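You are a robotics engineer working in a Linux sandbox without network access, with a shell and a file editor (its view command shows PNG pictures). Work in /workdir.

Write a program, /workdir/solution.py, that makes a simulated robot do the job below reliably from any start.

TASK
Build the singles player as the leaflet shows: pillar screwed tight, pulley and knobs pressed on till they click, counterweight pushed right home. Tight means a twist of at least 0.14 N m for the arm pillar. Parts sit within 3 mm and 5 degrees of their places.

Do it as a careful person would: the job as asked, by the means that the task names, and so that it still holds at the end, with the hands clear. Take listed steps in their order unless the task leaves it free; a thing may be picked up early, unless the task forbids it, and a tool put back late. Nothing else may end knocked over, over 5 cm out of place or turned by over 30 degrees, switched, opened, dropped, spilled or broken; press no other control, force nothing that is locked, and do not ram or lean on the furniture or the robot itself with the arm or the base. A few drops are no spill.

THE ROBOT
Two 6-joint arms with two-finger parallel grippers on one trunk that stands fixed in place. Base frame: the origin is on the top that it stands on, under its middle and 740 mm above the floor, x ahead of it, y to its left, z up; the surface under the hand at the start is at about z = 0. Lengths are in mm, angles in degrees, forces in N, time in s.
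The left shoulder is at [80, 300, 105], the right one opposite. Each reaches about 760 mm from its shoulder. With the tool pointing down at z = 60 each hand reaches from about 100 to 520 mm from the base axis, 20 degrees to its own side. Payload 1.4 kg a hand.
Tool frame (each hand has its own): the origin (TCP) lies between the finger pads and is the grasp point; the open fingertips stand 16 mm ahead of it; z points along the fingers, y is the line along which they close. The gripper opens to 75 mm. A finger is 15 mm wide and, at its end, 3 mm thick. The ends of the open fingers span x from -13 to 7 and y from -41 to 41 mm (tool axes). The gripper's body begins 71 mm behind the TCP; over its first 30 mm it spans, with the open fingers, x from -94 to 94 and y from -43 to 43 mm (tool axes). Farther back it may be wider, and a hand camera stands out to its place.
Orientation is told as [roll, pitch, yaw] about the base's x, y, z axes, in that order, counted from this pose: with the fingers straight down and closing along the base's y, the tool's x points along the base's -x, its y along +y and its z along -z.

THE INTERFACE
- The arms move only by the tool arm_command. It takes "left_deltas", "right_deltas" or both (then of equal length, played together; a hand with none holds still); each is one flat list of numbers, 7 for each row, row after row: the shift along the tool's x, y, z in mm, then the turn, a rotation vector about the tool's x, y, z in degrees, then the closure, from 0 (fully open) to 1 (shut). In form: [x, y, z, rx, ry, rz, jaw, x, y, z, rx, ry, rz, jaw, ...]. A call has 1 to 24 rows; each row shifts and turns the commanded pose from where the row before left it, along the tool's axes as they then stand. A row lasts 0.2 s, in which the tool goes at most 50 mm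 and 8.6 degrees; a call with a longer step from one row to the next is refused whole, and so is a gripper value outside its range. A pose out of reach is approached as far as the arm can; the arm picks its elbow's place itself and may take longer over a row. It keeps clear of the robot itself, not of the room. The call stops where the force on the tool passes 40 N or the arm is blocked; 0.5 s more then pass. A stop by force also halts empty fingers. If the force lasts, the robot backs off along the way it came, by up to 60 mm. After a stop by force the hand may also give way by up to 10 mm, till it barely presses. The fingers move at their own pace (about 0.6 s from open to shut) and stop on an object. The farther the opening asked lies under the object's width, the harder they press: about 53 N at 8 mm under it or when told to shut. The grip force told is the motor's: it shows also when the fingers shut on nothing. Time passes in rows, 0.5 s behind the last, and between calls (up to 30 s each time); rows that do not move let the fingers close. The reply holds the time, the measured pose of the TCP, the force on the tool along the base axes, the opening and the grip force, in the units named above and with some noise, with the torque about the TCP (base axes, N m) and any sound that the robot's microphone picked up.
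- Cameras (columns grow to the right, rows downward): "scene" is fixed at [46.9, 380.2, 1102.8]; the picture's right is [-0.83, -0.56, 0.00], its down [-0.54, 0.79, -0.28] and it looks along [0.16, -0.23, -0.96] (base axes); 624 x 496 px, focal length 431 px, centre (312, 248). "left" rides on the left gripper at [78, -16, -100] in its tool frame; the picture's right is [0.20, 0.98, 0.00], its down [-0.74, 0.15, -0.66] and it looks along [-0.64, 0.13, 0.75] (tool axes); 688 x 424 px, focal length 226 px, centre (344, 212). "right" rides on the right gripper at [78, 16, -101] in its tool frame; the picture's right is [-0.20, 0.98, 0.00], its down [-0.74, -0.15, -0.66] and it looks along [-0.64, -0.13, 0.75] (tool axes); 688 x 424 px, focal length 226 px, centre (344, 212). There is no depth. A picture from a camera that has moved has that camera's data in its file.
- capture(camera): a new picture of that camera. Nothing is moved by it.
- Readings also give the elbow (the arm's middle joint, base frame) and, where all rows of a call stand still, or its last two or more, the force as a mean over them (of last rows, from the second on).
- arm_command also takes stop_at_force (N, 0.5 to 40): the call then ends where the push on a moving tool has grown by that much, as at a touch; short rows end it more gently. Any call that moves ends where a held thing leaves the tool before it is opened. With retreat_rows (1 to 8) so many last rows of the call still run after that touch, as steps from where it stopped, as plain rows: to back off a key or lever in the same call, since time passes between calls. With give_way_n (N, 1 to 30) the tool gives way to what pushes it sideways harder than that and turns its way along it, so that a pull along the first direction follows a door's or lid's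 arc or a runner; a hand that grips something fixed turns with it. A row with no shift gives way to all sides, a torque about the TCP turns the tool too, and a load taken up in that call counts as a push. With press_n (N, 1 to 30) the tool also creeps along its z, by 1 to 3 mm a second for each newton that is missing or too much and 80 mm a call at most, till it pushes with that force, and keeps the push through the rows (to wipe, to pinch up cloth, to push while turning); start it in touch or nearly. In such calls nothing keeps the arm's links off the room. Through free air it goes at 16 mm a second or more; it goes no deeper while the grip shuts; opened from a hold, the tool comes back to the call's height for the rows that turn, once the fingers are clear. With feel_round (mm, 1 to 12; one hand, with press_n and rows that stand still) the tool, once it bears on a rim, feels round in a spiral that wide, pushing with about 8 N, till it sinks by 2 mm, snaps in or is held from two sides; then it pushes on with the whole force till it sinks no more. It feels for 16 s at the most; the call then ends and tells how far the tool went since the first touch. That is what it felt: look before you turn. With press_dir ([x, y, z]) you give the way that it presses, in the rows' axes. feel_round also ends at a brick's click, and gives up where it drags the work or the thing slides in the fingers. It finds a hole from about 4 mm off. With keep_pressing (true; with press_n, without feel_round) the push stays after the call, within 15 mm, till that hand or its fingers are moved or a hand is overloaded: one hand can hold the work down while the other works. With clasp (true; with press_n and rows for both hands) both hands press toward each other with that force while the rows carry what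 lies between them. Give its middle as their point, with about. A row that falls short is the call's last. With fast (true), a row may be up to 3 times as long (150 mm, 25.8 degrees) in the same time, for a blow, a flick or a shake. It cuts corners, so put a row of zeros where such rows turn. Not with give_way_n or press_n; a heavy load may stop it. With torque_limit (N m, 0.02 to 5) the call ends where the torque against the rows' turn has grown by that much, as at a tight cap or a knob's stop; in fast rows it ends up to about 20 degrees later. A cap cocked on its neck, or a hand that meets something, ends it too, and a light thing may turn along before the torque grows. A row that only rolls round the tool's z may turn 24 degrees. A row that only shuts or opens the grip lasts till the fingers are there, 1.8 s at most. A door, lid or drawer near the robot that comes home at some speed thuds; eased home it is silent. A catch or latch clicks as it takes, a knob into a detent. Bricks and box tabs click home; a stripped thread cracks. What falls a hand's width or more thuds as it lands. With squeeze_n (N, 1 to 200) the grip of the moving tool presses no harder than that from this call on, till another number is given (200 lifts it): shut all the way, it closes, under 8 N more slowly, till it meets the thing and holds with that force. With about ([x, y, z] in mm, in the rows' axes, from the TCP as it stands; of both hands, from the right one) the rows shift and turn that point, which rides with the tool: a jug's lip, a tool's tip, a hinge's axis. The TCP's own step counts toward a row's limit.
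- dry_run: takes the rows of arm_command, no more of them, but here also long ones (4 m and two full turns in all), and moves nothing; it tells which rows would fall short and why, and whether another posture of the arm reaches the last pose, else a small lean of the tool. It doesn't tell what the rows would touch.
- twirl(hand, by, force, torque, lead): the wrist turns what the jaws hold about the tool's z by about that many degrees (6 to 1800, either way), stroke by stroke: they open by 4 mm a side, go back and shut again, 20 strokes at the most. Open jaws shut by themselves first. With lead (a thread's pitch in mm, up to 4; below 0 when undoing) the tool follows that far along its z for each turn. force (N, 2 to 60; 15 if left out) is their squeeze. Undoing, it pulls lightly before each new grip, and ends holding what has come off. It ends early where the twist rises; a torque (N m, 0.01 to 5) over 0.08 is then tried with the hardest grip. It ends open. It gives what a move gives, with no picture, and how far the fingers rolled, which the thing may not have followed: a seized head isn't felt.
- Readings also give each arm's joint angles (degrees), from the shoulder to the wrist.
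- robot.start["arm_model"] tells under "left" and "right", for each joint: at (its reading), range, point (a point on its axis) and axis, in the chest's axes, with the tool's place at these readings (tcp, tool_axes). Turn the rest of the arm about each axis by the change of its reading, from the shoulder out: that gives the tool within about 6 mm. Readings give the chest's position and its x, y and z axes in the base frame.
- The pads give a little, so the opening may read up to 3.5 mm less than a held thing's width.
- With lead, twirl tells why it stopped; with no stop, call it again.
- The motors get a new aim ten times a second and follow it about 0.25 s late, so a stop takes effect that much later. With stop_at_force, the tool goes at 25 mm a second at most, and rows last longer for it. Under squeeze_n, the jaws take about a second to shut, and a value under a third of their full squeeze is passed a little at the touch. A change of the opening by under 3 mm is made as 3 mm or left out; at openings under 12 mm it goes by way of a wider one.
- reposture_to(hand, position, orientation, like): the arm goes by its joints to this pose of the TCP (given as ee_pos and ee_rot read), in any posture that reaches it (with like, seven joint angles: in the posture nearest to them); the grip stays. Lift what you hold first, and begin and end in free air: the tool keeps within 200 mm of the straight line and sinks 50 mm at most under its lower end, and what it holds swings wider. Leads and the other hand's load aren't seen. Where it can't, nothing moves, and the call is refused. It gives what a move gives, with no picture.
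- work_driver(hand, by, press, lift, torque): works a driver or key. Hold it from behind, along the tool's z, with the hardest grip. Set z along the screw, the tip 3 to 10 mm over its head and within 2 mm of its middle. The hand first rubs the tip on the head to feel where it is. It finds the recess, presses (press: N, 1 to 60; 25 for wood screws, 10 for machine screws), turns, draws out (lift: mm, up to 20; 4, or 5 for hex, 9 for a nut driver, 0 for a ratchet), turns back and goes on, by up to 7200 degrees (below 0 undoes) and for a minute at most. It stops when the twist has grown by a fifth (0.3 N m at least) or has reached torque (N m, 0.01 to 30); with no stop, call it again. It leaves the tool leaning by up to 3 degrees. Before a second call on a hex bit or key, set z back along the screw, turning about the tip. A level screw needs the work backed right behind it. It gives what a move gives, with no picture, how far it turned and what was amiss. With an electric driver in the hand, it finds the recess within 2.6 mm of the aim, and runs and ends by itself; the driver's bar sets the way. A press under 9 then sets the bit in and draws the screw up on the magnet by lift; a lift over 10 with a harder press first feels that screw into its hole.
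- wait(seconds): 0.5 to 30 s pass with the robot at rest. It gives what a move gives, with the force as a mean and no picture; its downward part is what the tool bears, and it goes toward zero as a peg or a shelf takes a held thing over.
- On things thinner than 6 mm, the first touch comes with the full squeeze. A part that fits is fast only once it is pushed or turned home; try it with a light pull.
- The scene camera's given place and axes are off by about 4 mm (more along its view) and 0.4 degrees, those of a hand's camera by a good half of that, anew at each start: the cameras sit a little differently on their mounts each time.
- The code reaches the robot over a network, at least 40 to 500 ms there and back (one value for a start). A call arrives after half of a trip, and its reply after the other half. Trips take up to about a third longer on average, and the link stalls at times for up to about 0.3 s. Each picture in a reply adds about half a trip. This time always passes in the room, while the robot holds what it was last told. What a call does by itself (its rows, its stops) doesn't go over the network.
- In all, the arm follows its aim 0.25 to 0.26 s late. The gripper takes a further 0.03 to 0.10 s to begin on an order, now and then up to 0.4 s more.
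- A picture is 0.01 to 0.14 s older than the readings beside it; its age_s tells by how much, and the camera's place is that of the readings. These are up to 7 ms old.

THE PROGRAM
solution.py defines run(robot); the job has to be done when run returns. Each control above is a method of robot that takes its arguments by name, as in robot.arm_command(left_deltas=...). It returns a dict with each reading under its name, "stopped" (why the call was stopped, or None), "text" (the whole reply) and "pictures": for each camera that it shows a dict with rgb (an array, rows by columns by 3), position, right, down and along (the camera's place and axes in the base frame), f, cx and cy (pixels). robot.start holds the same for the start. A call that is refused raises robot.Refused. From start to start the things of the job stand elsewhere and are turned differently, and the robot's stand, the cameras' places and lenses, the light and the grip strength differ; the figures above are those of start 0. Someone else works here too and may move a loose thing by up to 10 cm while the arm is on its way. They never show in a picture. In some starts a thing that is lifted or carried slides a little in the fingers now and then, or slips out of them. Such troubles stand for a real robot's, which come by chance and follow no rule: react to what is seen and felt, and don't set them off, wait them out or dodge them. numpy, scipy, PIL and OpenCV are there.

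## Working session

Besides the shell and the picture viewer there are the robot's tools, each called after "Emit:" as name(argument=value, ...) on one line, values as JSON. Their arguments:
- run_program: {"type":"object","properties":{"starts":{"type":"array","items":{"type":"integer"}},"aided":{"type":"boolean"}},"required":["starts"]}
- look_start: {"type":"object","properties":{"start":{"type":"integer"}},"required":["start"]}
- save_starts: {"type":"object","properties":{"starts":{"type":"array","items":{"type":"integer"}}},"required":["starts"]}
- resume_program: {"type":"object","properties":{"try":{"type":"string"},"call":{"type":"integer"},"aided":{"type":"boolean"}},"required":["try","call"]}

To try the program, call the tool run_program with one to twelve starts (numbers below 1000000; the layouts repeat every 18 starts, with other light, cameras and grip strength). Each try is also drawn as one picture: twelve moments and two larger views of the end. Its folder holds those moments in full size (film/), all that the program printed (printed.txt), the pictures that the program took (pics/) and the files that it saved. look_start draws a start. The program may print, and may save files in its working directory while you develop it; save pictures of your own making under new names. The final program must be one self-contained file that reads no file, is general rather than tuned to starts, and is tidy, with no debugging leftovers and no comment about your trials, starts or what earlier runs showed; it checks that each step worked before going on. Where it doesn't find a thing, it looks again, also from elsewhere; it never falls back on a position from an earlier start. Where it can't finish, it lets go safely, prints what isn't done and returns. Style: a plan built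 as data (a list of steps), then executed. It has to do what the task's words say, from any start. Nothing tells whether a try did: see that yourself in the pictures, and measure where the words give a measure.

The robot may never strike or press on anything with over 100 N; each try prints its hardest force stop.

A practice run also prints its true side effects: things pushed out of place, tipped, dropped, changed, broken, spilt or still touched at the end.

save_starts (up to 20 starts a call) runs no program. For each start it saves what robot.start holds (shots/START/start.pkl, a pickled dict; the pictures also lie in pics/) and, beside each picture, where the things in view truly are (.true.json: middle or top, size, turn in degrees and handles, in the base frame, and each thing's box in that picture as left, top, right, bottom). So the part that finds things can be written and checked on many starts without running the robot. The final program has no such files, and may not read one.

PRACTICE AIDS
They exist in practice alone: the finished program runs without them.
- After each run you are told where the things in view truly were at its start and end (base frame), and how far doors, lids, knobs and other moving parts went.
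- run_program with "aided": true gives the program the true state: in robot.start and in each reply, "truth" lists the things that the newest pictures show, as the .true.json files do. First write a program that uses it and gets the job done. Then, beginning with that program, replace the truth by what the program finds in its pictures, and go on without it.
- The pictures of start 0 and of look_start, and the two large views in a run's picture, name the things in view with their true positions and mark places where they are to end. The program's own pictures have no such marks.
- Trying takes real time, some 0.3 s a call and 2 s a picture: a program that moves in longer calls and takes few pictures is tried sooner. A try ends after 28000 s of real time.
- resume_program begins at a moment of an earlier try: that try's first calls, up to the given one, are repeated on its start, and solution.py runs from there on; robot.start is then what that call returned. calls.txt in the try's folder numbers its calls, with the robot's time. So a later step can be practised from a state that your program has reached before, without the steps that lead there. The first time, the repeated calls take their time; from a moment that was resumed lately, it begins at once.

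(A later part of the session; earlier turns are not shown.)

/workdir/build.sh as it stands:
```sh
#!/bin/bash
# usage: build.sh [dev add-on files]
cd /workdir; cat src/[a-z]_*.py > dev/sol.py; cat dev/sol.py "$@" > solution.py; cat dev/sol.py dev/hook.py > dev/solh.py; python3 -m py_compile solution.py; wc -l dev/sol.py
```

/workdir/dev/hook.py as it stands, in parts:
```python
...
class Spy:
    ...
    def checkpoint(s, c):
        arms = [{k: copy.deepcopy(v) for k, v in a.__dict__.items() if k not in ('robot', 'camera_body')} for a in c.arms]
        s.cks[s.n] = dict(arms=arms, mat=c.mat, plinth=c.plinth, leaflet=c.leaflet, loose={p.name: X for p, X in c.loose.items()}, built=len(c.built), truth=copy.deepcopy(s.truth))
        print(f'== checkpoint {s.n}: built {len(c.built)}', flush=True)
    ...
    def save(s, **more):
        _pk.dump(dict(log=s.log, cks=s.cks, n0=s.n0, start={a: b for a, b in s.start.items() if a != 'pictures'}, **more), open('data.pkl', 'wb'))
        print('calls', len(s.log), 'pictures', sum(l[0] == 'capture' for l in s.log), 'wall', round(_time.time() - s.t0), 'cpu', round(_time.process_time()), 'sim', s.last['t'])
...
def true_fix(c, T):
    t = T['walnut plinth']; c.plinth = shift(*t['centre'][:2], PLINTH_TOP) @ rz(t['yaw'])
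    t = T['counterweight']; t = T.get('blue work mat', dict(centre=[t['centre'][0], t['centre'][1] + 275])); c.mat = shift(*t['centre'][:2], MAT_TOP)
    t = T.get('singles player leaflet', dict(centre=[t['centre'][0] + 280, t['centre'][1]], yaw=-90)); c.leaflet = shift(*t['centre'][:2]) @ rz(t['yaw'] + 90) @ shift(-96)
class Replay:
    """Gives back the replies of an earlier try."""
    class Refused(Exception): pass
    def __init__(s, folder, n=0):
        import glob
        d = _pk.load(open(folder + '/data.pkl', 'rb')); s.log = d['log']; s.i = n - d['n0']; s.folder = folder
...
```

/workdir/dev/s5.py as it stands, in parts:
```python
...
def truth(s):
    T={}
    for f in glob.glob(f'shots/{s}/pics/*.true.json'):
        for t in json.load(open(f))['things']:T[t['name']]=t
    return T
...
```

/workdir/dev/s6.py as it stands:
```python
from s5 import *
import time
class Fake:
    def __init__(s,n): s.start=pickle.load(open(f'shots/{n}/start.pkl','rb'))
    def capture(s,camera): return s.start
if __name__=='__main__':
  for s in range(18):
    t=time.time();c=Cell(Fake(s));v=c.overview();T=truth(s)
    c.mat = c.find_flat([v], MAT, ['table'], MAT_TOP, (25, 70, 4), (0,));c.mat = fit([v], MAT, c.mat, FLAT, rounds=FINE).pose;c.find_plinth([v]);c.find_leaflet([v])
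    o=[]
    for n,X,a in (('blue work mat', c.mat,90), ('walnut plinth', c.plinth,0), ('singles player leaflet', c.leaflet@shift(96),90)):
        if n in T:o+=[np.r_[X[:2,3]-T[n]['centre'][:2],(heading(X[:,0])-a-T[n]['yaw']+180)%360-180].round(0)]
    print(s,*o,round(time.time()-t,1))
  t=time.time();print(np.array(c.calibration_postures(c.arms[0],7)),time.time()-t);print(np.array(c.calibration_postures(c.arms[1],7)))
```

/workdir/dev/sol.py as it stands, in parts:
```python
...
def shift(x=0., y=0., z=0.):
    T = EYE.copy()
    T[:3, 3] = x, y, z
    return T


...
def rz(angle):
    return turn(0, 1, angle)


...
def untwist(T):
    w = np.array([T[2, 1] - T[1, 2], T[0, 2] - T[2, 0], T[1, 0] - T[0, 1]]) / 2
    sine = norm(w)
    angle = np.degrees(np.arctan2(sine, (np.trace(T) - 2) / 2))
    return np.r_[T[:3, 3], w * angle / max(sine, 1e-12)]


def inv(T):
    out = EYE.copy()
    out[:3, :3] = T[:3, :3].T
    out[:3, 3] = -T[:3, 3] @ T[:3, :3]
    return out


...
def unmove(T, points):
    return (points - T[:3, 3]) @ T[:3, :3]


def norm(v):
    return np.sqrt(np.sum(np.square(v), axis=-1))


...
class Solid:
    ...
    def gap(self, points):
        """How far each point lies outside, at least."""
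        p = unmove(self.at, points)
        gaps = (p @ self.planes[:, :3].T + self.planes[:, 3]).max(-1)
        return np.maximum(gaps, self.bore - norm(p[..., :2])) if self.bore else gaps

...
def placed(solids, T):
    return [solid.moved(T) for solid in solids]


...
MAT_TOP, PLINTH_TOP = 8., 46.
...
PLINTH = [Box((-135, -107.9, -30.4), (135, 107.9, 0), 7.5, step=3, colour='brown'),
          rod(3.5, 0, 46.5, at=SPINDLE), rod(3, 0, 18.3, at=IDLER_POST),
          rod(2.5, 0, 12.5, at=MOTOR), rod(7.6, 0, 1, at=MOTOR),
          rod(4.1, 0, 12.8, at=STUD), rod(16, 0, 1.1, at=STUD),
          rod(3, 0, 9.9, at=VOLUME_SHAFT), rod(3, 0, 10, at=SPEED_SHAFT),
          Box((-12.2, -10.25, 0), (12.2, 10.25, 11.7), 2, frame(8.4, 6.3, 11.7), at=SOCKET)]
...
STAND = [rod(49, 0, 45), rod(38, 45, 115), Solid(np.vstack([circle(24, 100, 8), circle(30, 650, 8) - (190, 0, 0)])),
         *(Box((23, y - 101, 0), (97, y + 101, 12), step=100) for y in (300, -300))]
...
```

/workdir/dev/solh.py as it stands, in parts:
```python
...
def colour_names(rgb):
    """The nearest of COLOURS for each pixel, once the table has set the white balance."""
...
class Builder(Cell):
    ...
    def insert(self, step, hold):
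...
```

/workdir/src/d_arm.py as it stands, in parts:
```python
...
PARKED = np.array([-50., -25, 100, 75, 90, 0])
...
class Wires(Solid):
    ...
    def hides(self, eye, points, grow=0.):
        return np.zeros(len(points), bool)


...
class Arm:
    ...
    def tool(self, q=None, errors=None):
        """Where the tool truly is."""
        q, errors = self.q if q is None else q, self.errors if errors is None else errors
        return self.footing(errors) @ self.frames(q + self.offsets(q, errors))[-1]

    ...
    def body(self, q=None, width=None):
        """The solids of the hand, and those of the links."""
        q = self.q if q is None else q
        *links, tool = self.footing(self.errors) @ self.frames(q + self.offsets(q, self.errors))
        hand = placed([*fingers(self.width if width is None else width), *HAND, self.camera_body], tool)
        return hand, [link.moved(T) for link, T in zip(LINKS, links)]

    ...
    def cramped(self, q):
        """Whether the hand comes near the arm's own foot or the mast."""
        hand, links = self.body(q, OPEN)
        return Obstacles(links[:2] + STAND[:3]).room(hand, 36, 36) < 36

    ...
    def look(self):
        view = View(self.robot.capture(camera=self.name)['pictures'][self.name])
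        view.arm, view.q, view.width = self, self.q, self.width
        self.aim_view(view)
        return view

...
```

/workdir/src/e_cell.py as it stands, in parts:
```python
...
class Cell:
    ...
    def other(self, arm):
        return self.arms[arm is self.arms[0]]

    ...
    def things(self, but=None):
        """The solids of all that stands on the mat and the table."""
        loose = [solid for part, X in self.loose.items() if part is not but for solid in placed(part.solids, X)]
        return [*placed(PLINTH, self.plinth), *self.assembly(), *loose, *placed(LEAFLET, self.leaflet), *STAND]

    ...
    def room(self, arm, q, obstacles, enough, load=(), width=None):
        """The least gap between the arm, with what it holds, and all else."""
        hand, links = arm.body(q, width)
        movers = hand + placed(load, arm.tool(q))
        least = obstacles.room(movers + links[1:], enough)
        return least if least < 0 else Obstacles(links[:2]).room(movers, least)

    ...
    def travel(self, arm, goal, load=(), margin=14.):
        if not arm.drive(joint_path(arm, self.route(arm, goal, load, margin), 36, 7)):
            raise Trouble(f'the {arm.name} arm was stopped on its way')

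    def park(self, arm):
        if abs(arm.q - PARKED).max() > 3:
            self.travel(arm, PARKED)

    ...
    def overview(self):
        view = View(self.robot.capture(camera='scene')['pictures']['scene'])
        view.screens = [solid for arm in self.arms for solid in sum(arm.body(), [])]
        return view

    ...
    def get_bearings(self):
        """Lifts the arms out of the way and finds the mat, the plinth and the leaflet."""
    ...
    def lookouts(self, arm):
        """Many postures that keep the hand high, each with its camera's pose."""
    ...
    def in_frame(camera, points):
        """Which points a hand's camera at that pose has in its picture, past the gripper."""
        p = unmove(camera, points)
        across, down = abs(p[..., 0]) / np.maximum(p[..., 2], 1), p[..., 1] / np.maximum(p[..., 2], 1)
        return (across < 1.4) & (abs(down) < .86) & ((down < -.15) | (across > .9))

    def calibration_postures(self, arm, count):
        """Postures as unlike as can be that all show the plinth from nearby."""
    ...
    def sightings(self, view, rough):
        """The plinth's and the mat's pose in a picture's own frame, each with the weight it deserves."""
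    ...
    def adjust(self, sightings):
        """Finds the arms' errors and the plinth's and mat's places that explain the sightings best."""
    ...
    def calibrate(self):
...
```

```bash
cd /workdir; cat > src/f_find.py <<'E'


# ---------------------------------------------------------------- finding the loose parts

class Finder(Cell):
    def open_spots(self):
        """A grid over the table, where a part might lie."""
        spots = np.array(list(itertools.product(range(-50, 560, 30), range(-690, 691, 30), [12.])))
        return spots[np.min([solid.gap(spots) for solid in self.things()], axis=0) > 6]

    def clearness(self, arm, q, spots):
        """How well the arm's camera shows each spot from that posture, from 0 to 1."""
        camera = arm.tool(q) @ arm.mount
        rays = unmove(camera, spots)
        steep = (camera[2, 3] - spots[:, 2]) / norm(rays)
        worth = self.in_frame(camera, spots) * np.minimum(330 / norm(rays) * np.minimum(steep + .3, 1), 1) ** 3
        seen = np.flatnonzero(worth > .1)
        for solid in [*placed(PLINTH[:1], self.plinth), *STAND[:3], *arm.body(q)[1][:2], self.other(arm).body(PARKED)[1][0]]:
            worth[seen] *= ~solid.hides(camera[:3, 3], spots[seen], 8)
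        return worth

    def survey(self, spots, known=()):
        """Takes pictures till each spot has been seen well from two places, counting the known ones."""
        lack = 1.3 - sum(self.clearness(view.arm, view.q, spots) for view in known) * np.ones(len(spots))
        offers = [(arm, q, self.clearness(arm, q, spots)) for arm in self.arms for q, _ in self.lookouts(arm)]
        obstacles, chosen = {arm: self.obstacles(arm, parked=True) for arm in self.arms}, []
        while len(chosen) < 14:
            gains = [np.minimum(worth, np.maximum(lack, 0)) @ np.maximum(lack, 0) for _, _, worth in offers]
            if max(gains) < min(1.5, len(spots) / 20):
                break
            arm, q, worth = offers.pop(np.argmax(gains))
            if self.room(arm, q, obstacles[arm], 45) >= 45 and not arm.cramped(q):
                chosen.append((arm, q))
                lack -= worth
        views = []
        for arm in self.arms:
            for q in sorted((q for own, q in chosen if own is arm), key=lambda q: q[0]):
                self.park(self.other(arm))
                self.travel(arm, q, margin=40)
                views.append(self.look(arm))
        self.lack = lack
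        return views
E
cat > dev/x5.py <<'E'
def run(robot):
    spy = Spy(robot)
    try:
        c = Finder(spy); c.get_bearings(); c.calibrate()
        print('t', spy.last['t'], 'cpu', _time.process_time())
        vs = c.survey(c.open_spots(), c.views)
        print(len(vs), 'views; lack>0.5:', (c.lack > .5).sum(), '>1:', c.open_spots()[c.lack > 1][:, :2].astype(int).tolist())
        for a in c.arms: c.park(a)
        c.overview()
        c.adjust([seen for view in c.views for seen in c.sightings(view, False)])
        T = spy.truth; p = T['walnut plinth']; G = c.plinth @ inv(shift(*p['centre'][:2], PLINTH_TOP) @ rz(p['yaw']))
        print('gauge', untwist(inv(c.plinth) @ G @ c.plinth), *[a.errors.round(1) for a in c.arms], sep='\n')
        spy.checkpoint(c)
    finally: spy.save()
E
python3 - <<'E'
p='/workdir/dev/s6.py';s=open(p).read()
s=s.replace("    def capture(s,camera): return s.start","    class Refused(Exception): pass\n    def capture(s,camera): return s.start\n    def dry_run(s,**k): raise s.Refused")
open(p,'w').write(s)
E
./build.sh dev/hook.py dev/x5.py; cat > dev/s10.py <<'E'
from s6 import *
for s in (0,2,7):
    c=Finder(Fake(s));T=truth(s);true_fix(c,T);t=time.time()
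    class V: pass
    known=[]
    for a in c.arms:
        for q in c.calibration_postures(a,7):
            v=V();v.arm=a;v.q=q;known.append(v)
    Q=[]
    c.park=lambda a:0;c.travel=lambda a,q,margin:Q.append((a.name,q.round()));c.look=lambda a:0
    S=c.open_spots();c.survey(S,known);print(s,len(S),len(Q),time.time()-t,(c.lack>.5).sum(),S[c.lack>1][:,:2].astype(int).tolist())
E
python3 dev/s10.py
```

```text
1452 dev/sol.py
0 851 14 3.7465014457702637 27 [[-50, -30], [-50, 30], [10, -300], [10, 270], [10, 300], [40, -60], [460, 60], [460, 90], [460, 120], [460, 150]]
2 814 14 3.9568734169006348 14 [[-50, -30], [10, -300], [10, 300]]
7 850 14 4.07022762298584 27 [[-50, -270], [-50, -30], [10, -300], [10, 300], [130, 210], [220, -150], [460, -150]]
```

Emit:
run_program(starts=[18,19,20,21,22,23,24,25,26], aided=true)

```text
start 18: the program ran to its end; ended at 207 s after 76 calls; force stops 0; side effects: none; picture: runs/015_start18/film.png
truly, at the start (base frame, mm): walnut plinth middle [340.0, 160.0, 51.0], turned -90.0 degrees; brass bearing middle [196.0, 175.0, 11.0], turned 63.0 degrees; platter hub middle [140.0, 534.0, 10.0], turned -26.0 degrees; idler wheel middle [207.0, -134.0, 17.0], turned 159.0 degrees; spoked platter middle [418.0, 526.0, 13.0], turned 24.0 degrees; singles adapter middle [146.0, 47.0, 7.0], turned -59.0 degrees; arm rest middle [450.0, -185.0, 32.0], turned -90.0 degrees; tone arm middle [358.0, -39.0, 19.0], turned -90.0 degrees; counterweight middle [355.0, -115.0, 23.0], turned -90.0 degrees; motor pulley middle [190.0, 457.0, 8.0], turned -87.0 degrees; arm pillar middle [492.0, -108.0, 21.0], turned 32.0 degrees; speed knob middle [337.0, -229.0, 17.0], turned -25.0 degrees; volume knob middle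 [287.0, -237.0, 17.0], turned 62.0 degrees; blue work mat middle [355.0, 160.0, 7.0], turned -90.0 degrees; singles player leaflet middle [644.0, 170.0, 133.0], turned -90.0 degrees
truly, at the end (base frame, mm): walnut plinth middle [340.0, 160.0, 51.0], turned -90.0 degrees; brass bearing middle [196.0, 175.0, 11.0], turned 63.0 degrees; platter hub middle [140.0, 534.0, 10.0], turned -26.0 degrees; idler wheel middle [207.0, -134.0, 17.0], turned 159.0 degrees; spoked platter middle [418.0, 526.0, 13.0], turned 24.0 degrees; singles adapter middle [146.0, 47.0, 7.0], turned -59.0 degrees; arm rest middle [450.0, -185.0, 32.0], turned -90.0 degrees; tone arm middle [358.0, -39.0, 19.0], turned -90.0 degrees; counterweight middle [355.0, -115.0, 23.0], turned -90.0 degrees; arm pillar middle [492.0, -108.0, 21.0], turned 32.0 degrees; speed knob middle [337.0, -229.0, 17.0], turned -25.0 degrees; volume knob middle [287.0, -237.0, 17.0], turned 62.0 degrees; blue work mat middle [355.0, 160.0, 7.0], turned -90.0 degrees
t 94.0 cpu 18.782457047
14 views; lack>0.5: 39 >1: [[-50, 30], [-50, 570], [-50, 600], [10, -330], [10, -300], [10, 270], [10, 300], [10, 330], [100, 150], [460, 210], [460, 240], [460, 270], [550, 420]]
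gauge
[-0.38  1.31  0.    0.    0.    0.04]
[  0.3  -0.3   0.3  -4.7   1.8  -1.6   0.5   0.3   0.5 -16.9  -3.5   1.2  -0.4  -0.7]
[-0.9  0.9  0.1 -0.8 -2.8 -0.4  0.3  0.2  0.4  0.6 -4.  -0.3 -0.3 -1.4]
== checkpoint 76: built 0
calls 76 pictures 30 wall 319 cpu 28 sim 207.0

start 19: the program ran to its end; ended at 205 s after 78 calls; force stops 0; side effects: none; picture: runs/015_start19/film.png
truly, at the start (base frame, mm): walnut plinth middle [360.0, 252.0, 51.0], turned 10.0 degrees; brass bearing middle [112.0, 415.0, 5.0], turned -161.0 degrees; platter hub middle [148.0, 536.0, 10.0], turned 19.0 degrees; idler wheel middle [146.0, -56.0, 9.0], turned -134.0 degrees; spoked platter middle [393.0, 615.0, 13.0], turned 178.0 degrees; singles adapter middle [236.0, -54.0, 15.0], turned 39.0 degrees; arm rest middle [450.0, -85.0, 32.0], turned -90.0 degrees; tone arm middle [358.0, 61.0, 19.0], turned -90.0 degrees; motor pulley middle [269.0, 595.0, 16.0], turned -109.0 degrees; arm pillar middle [491.0, 22.0, 21.0], turned 170.0 degrees; speed knob middle [387.0, -129.0, 17.0], turned -100.0 degrees; volume knob middle [338.0, -107.0, 17.0], turned 48.0 degrees; blue work mat middle [355.0, 260.0, 7.0], turned -90.0 degrees; singles player leaflet middle [639.0, 277.0, 133.0], turned -90.0 degrees
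truly, at the end (base frame, mm): walnut plinth middle [360.0, 252.0, 51.0], turned 10.0 degrees; brass bearing middle [112.0, 415.0, 5.0], turned -161.0 degrees; platter hub middle [148.0, 536.0, 10.0], turned 19.0 degrees; idler wheel middle [146.0, -56.0, 9.0], turned -134.0 degrees; spoked platter middle [393.0, 615.0, 13.0], turned 178.0 degrees; singles adapter middle [236.0, -54.0, 15.0], turned 39.0 degrees; arm rest middle [450.0, -85.0, 32.0], turned -90.0 degrees; tone arm middle [358.0, 61.0, 19.0], turned -90.0 degrees; counterweight middle [355.0, -15.0, 23.0], turned -90.0 degrees; motor pulley middle [269.0, 595.0, 16.0], turned -109.0 degrees; arm pillar middle [491.0, 22.0, 21.0], turned 170.0 degrees; speed knob middle [387.0, -129.0, 17.0], turned -100.0 degrees; volume knob middle [338.0, -107.0, 17.0], turned 48.0 degrees; blue work mat middle [355.0, 260.0, 7.0], turned -90.0 degrees
t 99.2 cpu 18.552730819
14 views; lack>0.5: 19 >1: [[10, -300], [10, -270], [10, -210], [10, 300], [220, 210], [310, 360]]
gauge
[ 0.54  0.18  0.    0.    0.   -0.26]
[ 0.6  0.2  0.3  1.1  2.4 -1.3  0.4  0.1  0.5  6.8 -4.2 -1.3 -0.2 -0.9]
[-0.1 -0.2  0.8 -0.2  0.2  1.2  0.4 -0.   0.6  3.6 -0.4  1.1 -0.2 -0.7]
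== checkpoint 78: built 0
calls 78 pictures 30 wall 316 cpu 27 sim 204.7

start 20: the program crashed; ended at 11 s after 3 calls; force stops 0; side effects: none; picture: runs/015_start20/film.png
truly, at the start (base frame, mm): walnut plinth middle [290.0, -190.0, 51.0], turned -90.0 degrees; brass bearing middle [64.0, 72.0, 5.0], turned -5.0 degrees; platter hub middle [40.0, -159.0, 10.0], turned 174.0 degrees; idler wheel middle [182.0, -450.0, 17.0], turned -2.0 degrees; spoked platter middle [340.0, 103.0, 13.0], turned -54.0 degrees; singles adapter middle [-28.0, -349.0, 7.0], turned 111.0 degrees; arm rest middle [400.0, -535.0, 32.0], turned -90.0 degrees; tone arm middle [308.0, -389.0, 19.0], turned -90.0 degrees; counterweight middle [305.0, -465.0, 23.0], turned -90.0 degrees; motor pulley middle [157.0, 124.0, 16.0], turned -91.0 degrees; arm pillar middle [451.0, -459.0, 21.0], turned -139.0 degrees; speed knob middle [359.0, -527.0, 17.0], turned -34.0 degrees; volume knob middle [269.0, -518.0, 17.0], turned 19.0 degrees
truly, at the end (base frame, mm): walnut plinth middle [290.0, -190.0, 51.0], turned -90.0 degrees; idler wheel middle [182.0, -450.0, 17.0], turned -2.0 degrees; spoked platter middle [340.0, 103.0, 13.0], turned -54.0 degrees; singles adapter middle [-28.0, -349.0, 7.0], turned 111.0 degrees; arm rest middle [400.0, -535.0, 32.0], turned -90.0 degrees; tone arm middle [308.0, -389.0, 19.0], turned -90.0 degrees; counterweight middle [305.0, -465.0, 23.0], turned -90.0 degrees; motor pulley middle [157.0, 124.0, 16.0], turned -91.0 degrees; arm pillar middle [451.0, -459.0, 21.0], turned -139.0 degrees; speed knob middle [359.0, -527.0, 17.0], turned -34.0 degrees; volume knob middle [269.0, -518.0, 17.0], turned 19.0 degrees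; blue work mat middle [305.0, -190.0, 7.0], turned -90.0 degrees
calls 3 pictures 1 wall 20 cpu 1 sim 10.4
Traceback (most recent call last):
  File "solution.py", line 1526, in run
    c = Finder(spy); c.get_bearings(); c.calibrate()
                     ~~~~~~~~~~~~~~^^
  File "solution.py", line 969, in get_bearings
    self.find_plinth([view])
    ~~~~~~~~~~~~~~~~^^^^^^^^
  File "solution.py", line 946, in find_plinth
    rough = self.find_flat(views, PLINTH, GROUND, PLINTH_TOP, (30, 30, 20), (0, 60, 120))
  File "solution.py", line 936, in find_flat
    raise Trouble(f'nothing {solids[0].colour} is in sight')
<run_path>.Trouble: nothing brown is in sight

start 21: the program ran to its end; ended at 213 s after 77 calls; force stops 0; side effects: none; picture: runs/015_start21/film.png
truly, at the start (base frame, mm): walnut plinth middle [277.0, 135.0, 51.0], turned 167.0 degrees; brass bearing middle [141.0, 356.0, 10.0], turned -169.0 degrees; platter hub middle [216.0, 367.0, 18.0], turned -124.0 degrees; idler wheel middle [220.0, -204.0, 17.0], turned 6.0 degrees; spoked platter middle [401.0, 446.0, 13.0], turned -70.0 degrees; singles adapter middle [162.0, -80.0, 15.0], turned 154.0 degrees; arm rest middle [400.0, -235.0, 32.0], turned -90.0 degrees; tone arm middle [308.0, -89.0, 19.0], turned -90.0 degrees; counterweight middle [305.0, -165.0, 23.0], turned -90.0 degrees; motor pulley middle [138.0, 464.0, 8.0], turned 88.0 degrees; arm pillar middle [447.0, -153.0, 21.0], turned 72.0 degrees; speed knob middle [424.0, -271.0, 17.0], turned -89.0 degrees; volume knob middle [286.0, -288.0, 17.0], turned 103.0 degrees; blue work mat middle [305.0, 110.0, 7.0], turned -90.0 degrees; singles player leaflet middle [582.0, 97.0, 133.0], turned -89.0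 degrees
truly, at the end (base frame, mm): walnut plinth middle [277.0, 135.0, 51.0], turned 167.0 degrees; brass bearing middle [141.0, 356.0, 10.0], turned -169.0 degrees; platter hub middle [216.0, 367.0, 18.0], turned -124.0 degrees; idler wheel middle [220.0, -204.0, 17.0], turned 6.0 degrees; spoked platter middle [401.0, 446.0, 13.0], turned -70.0 degrees; singles adapter middle [162.0, -80.0, 15.0], turned 154.0 degrees; arm rest middle [400.0, -235.0, 32.0], turned -90.0 degrees; tone arm middle [308.0, -89.0, 19.0], turned -90.0 degrees; counterweight middle [305.0, -165.0, 23.0], turned -90.0 degrees; motor pulley middle [138.0, 464.0, 8.0], turned 88.0 degrees; arm pillar middle [447.0, -153.0, 21.0], turned 72.0 degrees; speed knob middle [424.0, -271.0, 17.0], turned -89.0 degrees; volume knob middle [286.0, -288.0, 17.0], turned 103.0 degrees; blue work mat middle [305.0, 110.0, 7.0], turned -90.0 degrees
t 94.3 cpu 19.171555507
14 views; lack>0.5: 24 >1: [[-50, -30], [10, -330], [10, -300], [10, -270], [10, 300], [100, -420], [250, 450], [430, 150]]
gauge
[-0.19 -0.85  0.    0.    0.   -0.32]
[-0.4  0.1  0.3  0.5 -1.4  3.   0.5  0.4  0.6  4.9  5.   1.5  0.1 -0.6]
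[ 0.1  0.5 -0.7 -0.8  0.4 -1.6  0.3  0.1  0.5 -4.4  0.7 -1.3 -0.2 -0.8]
== checkpoint 77: built 0
calls 77 pictures 30 wall 333 cpu 28 sim 212.8

start 22: the program ran to its end; ended at 219 s after 75 calls; force stops 0; side effects: none; picture: runs/015_start22/film.png
truly, at the start (base frame, mm): walnut plinth middle [369.0, 141.0, 51.0], turned -84.0 degrees; brass bearing middle [99.0, 168.0, 5.0], turned 172.0 degrees; platter hub middle [148.0, 386.0, 10.0], turned 161.0 degrees; idler wheel middle [189.0, -157.0, 13.0], turned -165.0 degrees; spoked platter middle [439.0, 520.0, 13.0], turned 73.0 degrees; singles adapter middle [125.0, 28.0, 7.0], turned 151.0 degrees; arm rest middle [450.0, -185.0, 32.0], turned -90.0 degrees; tone arm middle [358.0, -39.0, 19.0], turned -90.0 degrees; counterweight middle [355.0, -115.0, 23.0], turned -90.0 degrees; motor pulley middle [271.0, 532.0, 16.0], turned -161.0 degrees; arm pillar middle [489.0, -135.0, 21.0], turned 57.0 degrees; speed knob middle [373.0, -235.0, 17.0], turned 126.0 degrees; volume knob middle [323.0, -162.0, 17.0], turned -177.0 degrees; blue work mat middle [355.0, 160.0, 7.0], turned -90.0 degrees; singles player leaflet middle [637.0, 169.0, 133.0], turned -91.0 degrees
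truly, at the end (base frame, mm): walnut plinth middle [369.0, 141.0, 51.0], turned -84.0 degrees; brass bearing middle [99.0, 168.0, 5.0], turned 172.0 degrees; idler wheel middle [189.0, -157.0, 13.0], turned -165.0 degrees; spoked platter middle [439.0, 520.0, 13.0], turned 73.0 degrees; singles adapter middle [125.0, 28.0, 7.0], turned 151.0 degrees; arm rest middle [450.0, -185.0, 32.0], turned -90.0 degrees; tone arm middle [358.0, -39.0, 19.0], turned -90.0 degrees; counterweight middle [355.0, -115.0, 23.0], turned -90.0 degrees; arm pillar middle [489.0, -135.0, 21.0], turned 57.0 degrees; speed knob middle [373.0, -235.0, 17.0], turned 126.0 degrees; volume knob middle [323.0, -162.0, 17.0], turned -177.0 degrees; blue work mat middle [355.0, 160.0, 7.0], turned -90.0 degrees
t 102.1 cpu 20.664380625
14 views; lack>0.5: 40 >1: [[-50, -30], [-50, 30], [-20, -300], [10, -330], [10, -300], [10, -270], [10, 300], [70, -450], [70, -420], [100, -420], [160, 450], [190, 450], [220, 270], [250, 180], [250, 270], [370, 0], [490, 90], [490, 120], [490, 150]]
gauge
[-0.8   0.73  0.    0.    0.    0.2 ]
[-0.2  0.  -0.   1.6 -0.8  1.8  0.4  0.2  0.6  8.1  2.9 -2.3  0.  -0.7]
[  0.2  -0.2   0.3  -3.2   0.6   0.6   0.4   0.1   0.3 -11.8  -1.2   2.5  -0.2  -0.1]
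== checkpoint 75: built 0
calls 75 pictures 30 wall 321 cpu 29 sim 219.1

start 23: the program ran to its end; ended at 215 s after 71 calls; force stops 0; side effects: none; picture: runs/015_start23/film.png
truly, at the start (base frame, mm): walnut plinth middle [314.0, -37.0, 51.0], turned -78.0 degrees; brass bearing middle [258.0, 185.0, 13.0], turned -105.0 degrees; platter hub middle [90.0, 64.0, 10.0], turned -160.0 degrees; idler wheel middle [252.0, -335.0, 17.0], turned -138.0 degrees; spoked platter middle [396.0, 292.0, 13.0], turned 88.0 degrees; singles adapter middle [216.0, -268.0, 15.0], turned -84.0 degrees; arm rest middle [450.0, -385.0, 32.0], turned -90.0 degrees; tone arm middle [358.0, -240.0, 19.0], turned -90.0 degrees; counterweight middle [355.0, -315.0, 23.0], turned -90.0 degrees; motor pulley middle [242.0, 232.0, 16.0], turned -60.0 degrees; arm pillar middle [466.0, -346.0, 21.0], turned 165.0 degrees; speed knob middle [368.0, -429.0, 17.0], turned 135.0 degrees; volume knob middle [315.0, -385.0, 17.0], turned -90.0 degrees; blue work mat middle [355.0, -40.0, 7.0], turned -90.0 degrees; singles player leaflet middle [637.0, 0.0, 133.0], turned -89.0 degrees
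truly, at the end (base frame, mm): walnut plinth middle [314.0, -37.0, 51.0], turned -78.0 degrees; brass bearing middle [258.0, 185.0, 13.0], turned -105.0 degrees; platter hub middle [90.0, 64.0, 10.0], turned -160.0 degrees; idler wheel middle [252.0, -335.0, 17.0], turned -138.0 degrees; spoked platter middle [396.0, 292.0, 13.0], turned 88.0 degrees; singles adapter middle [216.0, -268.0, 15.0], turned -84.0 degrees; arm rest middle [450.0, -385.0, 32.0], turned -90.0 degrees; tone arm middle [358.0, -240.0, 19.0], turned -90.0 degrees; counterweight middle [355.0, -315.0, 23.0], turned -90.0 degrees; motor pulley middle [242.0, 232.0, 16.0], turned -60.0 degrees; arm pillar middle [466.0, -346.0, 21.0], turned 165.0 degrees; speed knob middle [368.0, -429.0, 17.0], turned 135.0 degrees; volume knob middle [315.0, -385.0, 17.0], turned -90.0 degrees
t 105.1 cpu 22.461130556
14 views; lack>0.5: 39 >1: [[-50, -30], [-50, 30], [-50, 60], [10, -300], [10, 300], [40, -60], [190, 0], [280, 210], [340, -180], [430, -30], [520, -690]]
gauge
[ 0.22  0.71  0.    0.    0.   -0.23]
[ 0.1  0.1  0.3  0.1  0.5  1.7  0.4  0.1  0.4  3.9  2.3 -0.4  0.2 -0.8]
[ 1.3  0.6 -0.2  1.2  3.  -5.7  0.5  0.1  0.6  5.7  3.2 -4.1 -0.4 -1.4]
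== checkpoint 71: built 0
calls 71 pictures 30 wall 329 cpu 31 sim 214.6

start 24: the program ran to its end; ended at 213 s after 77 calls; force stops 0; side effects: none; picture: runs/015_start24/film.png
truly, at the start (base frame, mm): walnut plinth middle [358.0, 32.0, 51.0], turned 2.0 degrees; brass bearing middle [139.0, 102.0, 5.0], turned -173.0 degrees; platter hub middle [135.0, 222.0, 10.0], turned -28.0 degrees; idler wheel middle [167.0, 30.0, 9.0], turned -127.0 degrees; spoked platter middle [387.0, 353.0, 13.0], turned 4.0 degrees; singles adapter middle [197.0, -277.0, 14.0], turned 40.0 degrees; arm rest middle [450.0, -335.0, 32.0], turned -90.0 degrees; tone arm middle [358.0, -189.0, 19.0], turned -90.0 degrees; counterweight middle [355.0, -265.0, 23.0], turned -90.0 degrees; motor pulley middle [225.0, 279.0, 16.0], turned -112.0 degrees; arm pillar middle [443.0, -240.0, 21.0], turned 109.0 degrees; speed knob middle [331.0, -379.0, 17.0], turned -132.0 degrees; volume knob middle [315.0, -335.0, 17.0], turned -90.0 degrees; blue work mat middle [355.0, 10.0, 7.0], turned -90.0 degrees; singles player leaflet middle [629.0, -11.0, 133.0], turned -91.0 degrees
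truly, at the end (base frame, mm): walnut plinth middle [358.0, 32.0, 51.0], turned 2.0 degrees; platter hub middle [135.0, 222.0, 10.0], turned -28.0 degrees; spoked platter middle [387.0, 353.0, 13.0], turned 4.0 degrees; singles adapter middle [197.0, -277.0, 14.0], turned 40.0 degrees; arm rest middle [450.0, -335.0, 32.0], turned -90.0 degrees; tone arm middle [358.0, -189.0, 19.0], turned -90.0 degrees; counterweight middle [355.0, -265.0, 23.0], turned -90.0 degrees; motor pulley middle [225.0, 279.0, 16.0], turned -112.0 degrees; arm pillar middle [443.0, -240.0, 21.0], turned 109.0 degrees; speed knob middle [331.0, -379.0, 17.0], turned -132.0 degrees; volume knob middle [315.0, -335.0, 17.0], turned -90.0 degrees
t 100.4 cpu 21.316504975
14 views; lack>0.5: 33 >1: [[-50, -30], [-50, 30], [10, 270], [10, 300], [10, 330], [40, -60], [220, -60], [430, 150], [460, 150], [490, 150], [520, 120], [520, 150]]
gauge
[ 0.61 -0.01  0.    0.    0.    0.07]
[-0.6 -0.2  0.1 -0.8 -1.8 -0.5  0.5  0.2  0.6 -1.4  2.2 -1.   0.2 -0.7]
[-0.9  0.2  0.   3.2 -3.8  1.6  0.3 -0.2  0.2 12.6 -8.6 -0.6 -0.8 -0.2]
== checkpoint 77: built 0
calls 77 pictures 30 wall 329 cpu 30 sim 212.9

start 25: the program ran to its end; ended at 227 s after 77 calls; force stops 0; side effects: none; picture: runs/015_start25/film.png
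truly, at the start (base frame, mm): walnut plinth middle [340.0, -40.0, 51.0], turned -90.0 degrees; brass bearing middle [136.0, 135.0, 5.0], turned -17.0 degrees; platter hub middle [255.0, 320.0, 18.0], turned -99.0 degrees; idler wheel middle [193.0, -49.0, 14.0], turned 100.0 degrees; spoked platter middle [424.0, 305.0, 13.0], turned -132.0 degrees; singles adapter middle [185.0, -142.0, 11.0], turned 154.0 degrees; arm rest middle [450.0, -385.0, 32.0], turned -90.0 degrees; tone arm middle [358.0, -239.0, 19.0], turned -90.0 degrees; counterweight middle [355.0, -315.0, 23.0], turned -90.0 degrees; motor pulley middle [32.0, 132.0, 8.0], turned 15.0 degrees; arm pillar middle [496.0, -266.0, 21.0], turned -162.0 degrees; speed knob middle [354.0, -381.0, 17.0], turned -90.0 degrees; volume knob middle [315.0, -385.0, 17.0], turned -90.0 degrees; blue work mat middle [355.0, -40.0, 7.0], turned -90.0 degrees; singles player leaflet middle [626.0, -91.0, 133.0], turned -90.0 degrees
truly, at the end (base frame, mm): walnut plinth middle [340.0, -40.0, 51.0], turned -90.0 degrees; platter hub middle [255.0, 320.0, 18.0], turned -99.0 degrees; idler wheel middle [193.0, -49.0, 14.0], turned 100.0 degrees; spoked platter middle [424.0, 305.0, 13.0], turned -132.0 degrees; singles adapter middle [185.0, -142.0, 11.0], turned 154.0 degrees; arm rest middle [450.0, -385.0, 32.0], turned -90.0 degrees; tone arm middle [358.0, -239.0, 19.0], turned -90.0 degrees; counterweight middle [355.0, -315.0, 23.0], turned -90.0 degrees; motor pulley middle [32.0, 132.0, 8.0], turned 15.0 degrees; arm pillar middle [496.0, -266.0, 21.0], turned -162.0 degrees; speed knob middle [354.0, -381.0, 17.0], turned -90.0 degrees; volume knob middle [315.0, -385.0, 17.0], turned -90.0 degrees
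t 102.5 cpu 20.801046403
14 views; lack>0.5: 24 >1: [[-50, -240], [-50, -30], [10, -330], [10, -300], [10, -270], [160, -150], [460, -180], [460, -150], [460, -120]]
gauge
[0.83 1.39 0.   0.   0.   0.05]
[-0.3 -0.1  0.2  1.9 -1.4 -0.2  0.5  0.1  0.2  9.5  3.3 -1.3  0.4 -0.5]
[-0.  -0.   0.1 -2.3  0.7 -1.8  0.4 -0.   0.1 -8.2  2.3  0.4 -0.2 -0.6]
== checkpoint 77: built 0
calls 77 pictures 30 wall 342 cpu 30 sim 226.9

start 26: the program ran to its end; ended at 214 s after 75 calls; force stops 0; side effects: none; picture: runs/015_start26/film.png
truly, at the start (base frame, mm): walnut plinth middle [308.0, -224.0, 51.0], turned 84.0 degrees; brass bearing middle [98.0, 98.0, 5.0], turned 152.0 degrees; platter hub middle [68.0, -115.0, 10.0], turned -80.0 degrees; idler wheel middle [250.0, -585.0, 17.0], turned -90.0 degrees; spoked platter middle [437.0, 101.0, 13.0], turned -170.0 degrees; singles adapter middle [211.0, -520.0, 15.0], turned 134.0 degrees; arm rest middle [450.0, -585.0, 32.0], turned -90.0 degrees; tone arm middle [474.0, -290.0, 19.0], turned -174.0 degrees; counterweight middle [355.0, -515.0, 23.0], turned -90.0 degrees; motor pulley middle [211.0, 89.0, 16.0], turned 117.0 degrees; arm pillar middle [483.0, -540.0, 21.0], turned 70.0 degrees; speed knob middle [332.0, -561.0, 17.0], turned 176.0 degrees; volume knob middle [248.0, -634.0, 17.0], turned -179.0 degrees; blue work mat middle [355.0, -240.0, 7.0], turned -90.0 degrees
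truly, at the end (base frame, mm): walnut plinth middle [308.0, -224.0, 51.0], turned 84.0 degrees; brass bearing middle [98.0, 98.0, 5.0], turned 152.0 degrees; platter hub middle [68.0, -115.0, 10.0], turned -80.0 degrees; idler wheel middle [250.0, -585.0, 17.0], turned -90.0 degrees; spoked platter middle [437.0, 101.0, 13.0], turned -170.0 degrees; singles adapter middle [211.0, -520.0, 15.0], turned 134.0 degrees; arm rest middle [450.0, -585.0, 32.0], turned -90.0 degrees; tone arm middle [474.0, -290.0, 19.0], turned -174.0 degrees; counterweight middle [355.0, -515.0, 23.0], turned -90.0 degrees; motor pulley middle [211.0, 89.0, 16.0], turned 117.0 degrees; arm pillar middle [483.0, -540.0, 21.0], turned 70.0 degrees; speed knob middle [332.0, -561.0, 17.0], turned 176.0 degrees; volume knob middle [248.0, -634.0, 17.0], turned -179.0 degrees; blue work mat middle [355.0, -240.0, 7.0], turned -90.0 degrees
t 102.9 cpu 19.648813581
14 views; lack>0.5: 23 >1: [[10, -330], [10, -300], [10, -270], [220, -360], [250, -360], [430, -330], [430, -300], [430, -270]]
gauge
[ 2.09 -4.14  0.    0.    0.    0.27]
[-0.1 -0.4  1.   1.1  0.7  0.4  0.5  0.2  0.4 11.1  2.4  0.4  0.5 -0.8]
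[ 0.3  0.2  0.7 -2.5  1.   1.4  0.3  0.   0.3 -2.5  2.5  3.4  0.  -0.6]
== checkpoint 75: built 0
calls 75 pictures 30 wall 325 cpu 29 sim 213.3
```

```bash
cd /workdir; ls runs/015_start20/pics; python3 - <<'E'
import sys;sys.path.insert(0,'dev')
from solh import *
import glob
pal=np.array([(120,170,200),(200,130,80),(40,70,120),(255,255,255),(150,150,150),(0,0,0),(0,0,255),(0,128,255),(0,255,255),(190,230,240)],np.uint8)
ims=[]
for s in (20,26):
    f=sorted(glob.glob(f'runs/015_start{s}/pics/*scene.png'))[1];im=cv2.imread(f);ims.append(np.hstack([im,pal[colour_names(im[...,::-1])]]))
cv2.imwrite('dev/v.png',np.vstack(ims))
E
```

```text
000_left.json
000_left.png
000_right.json
000_right.png
000_scene.json
000_scene.png
005_scene.json
005_scene.png
```

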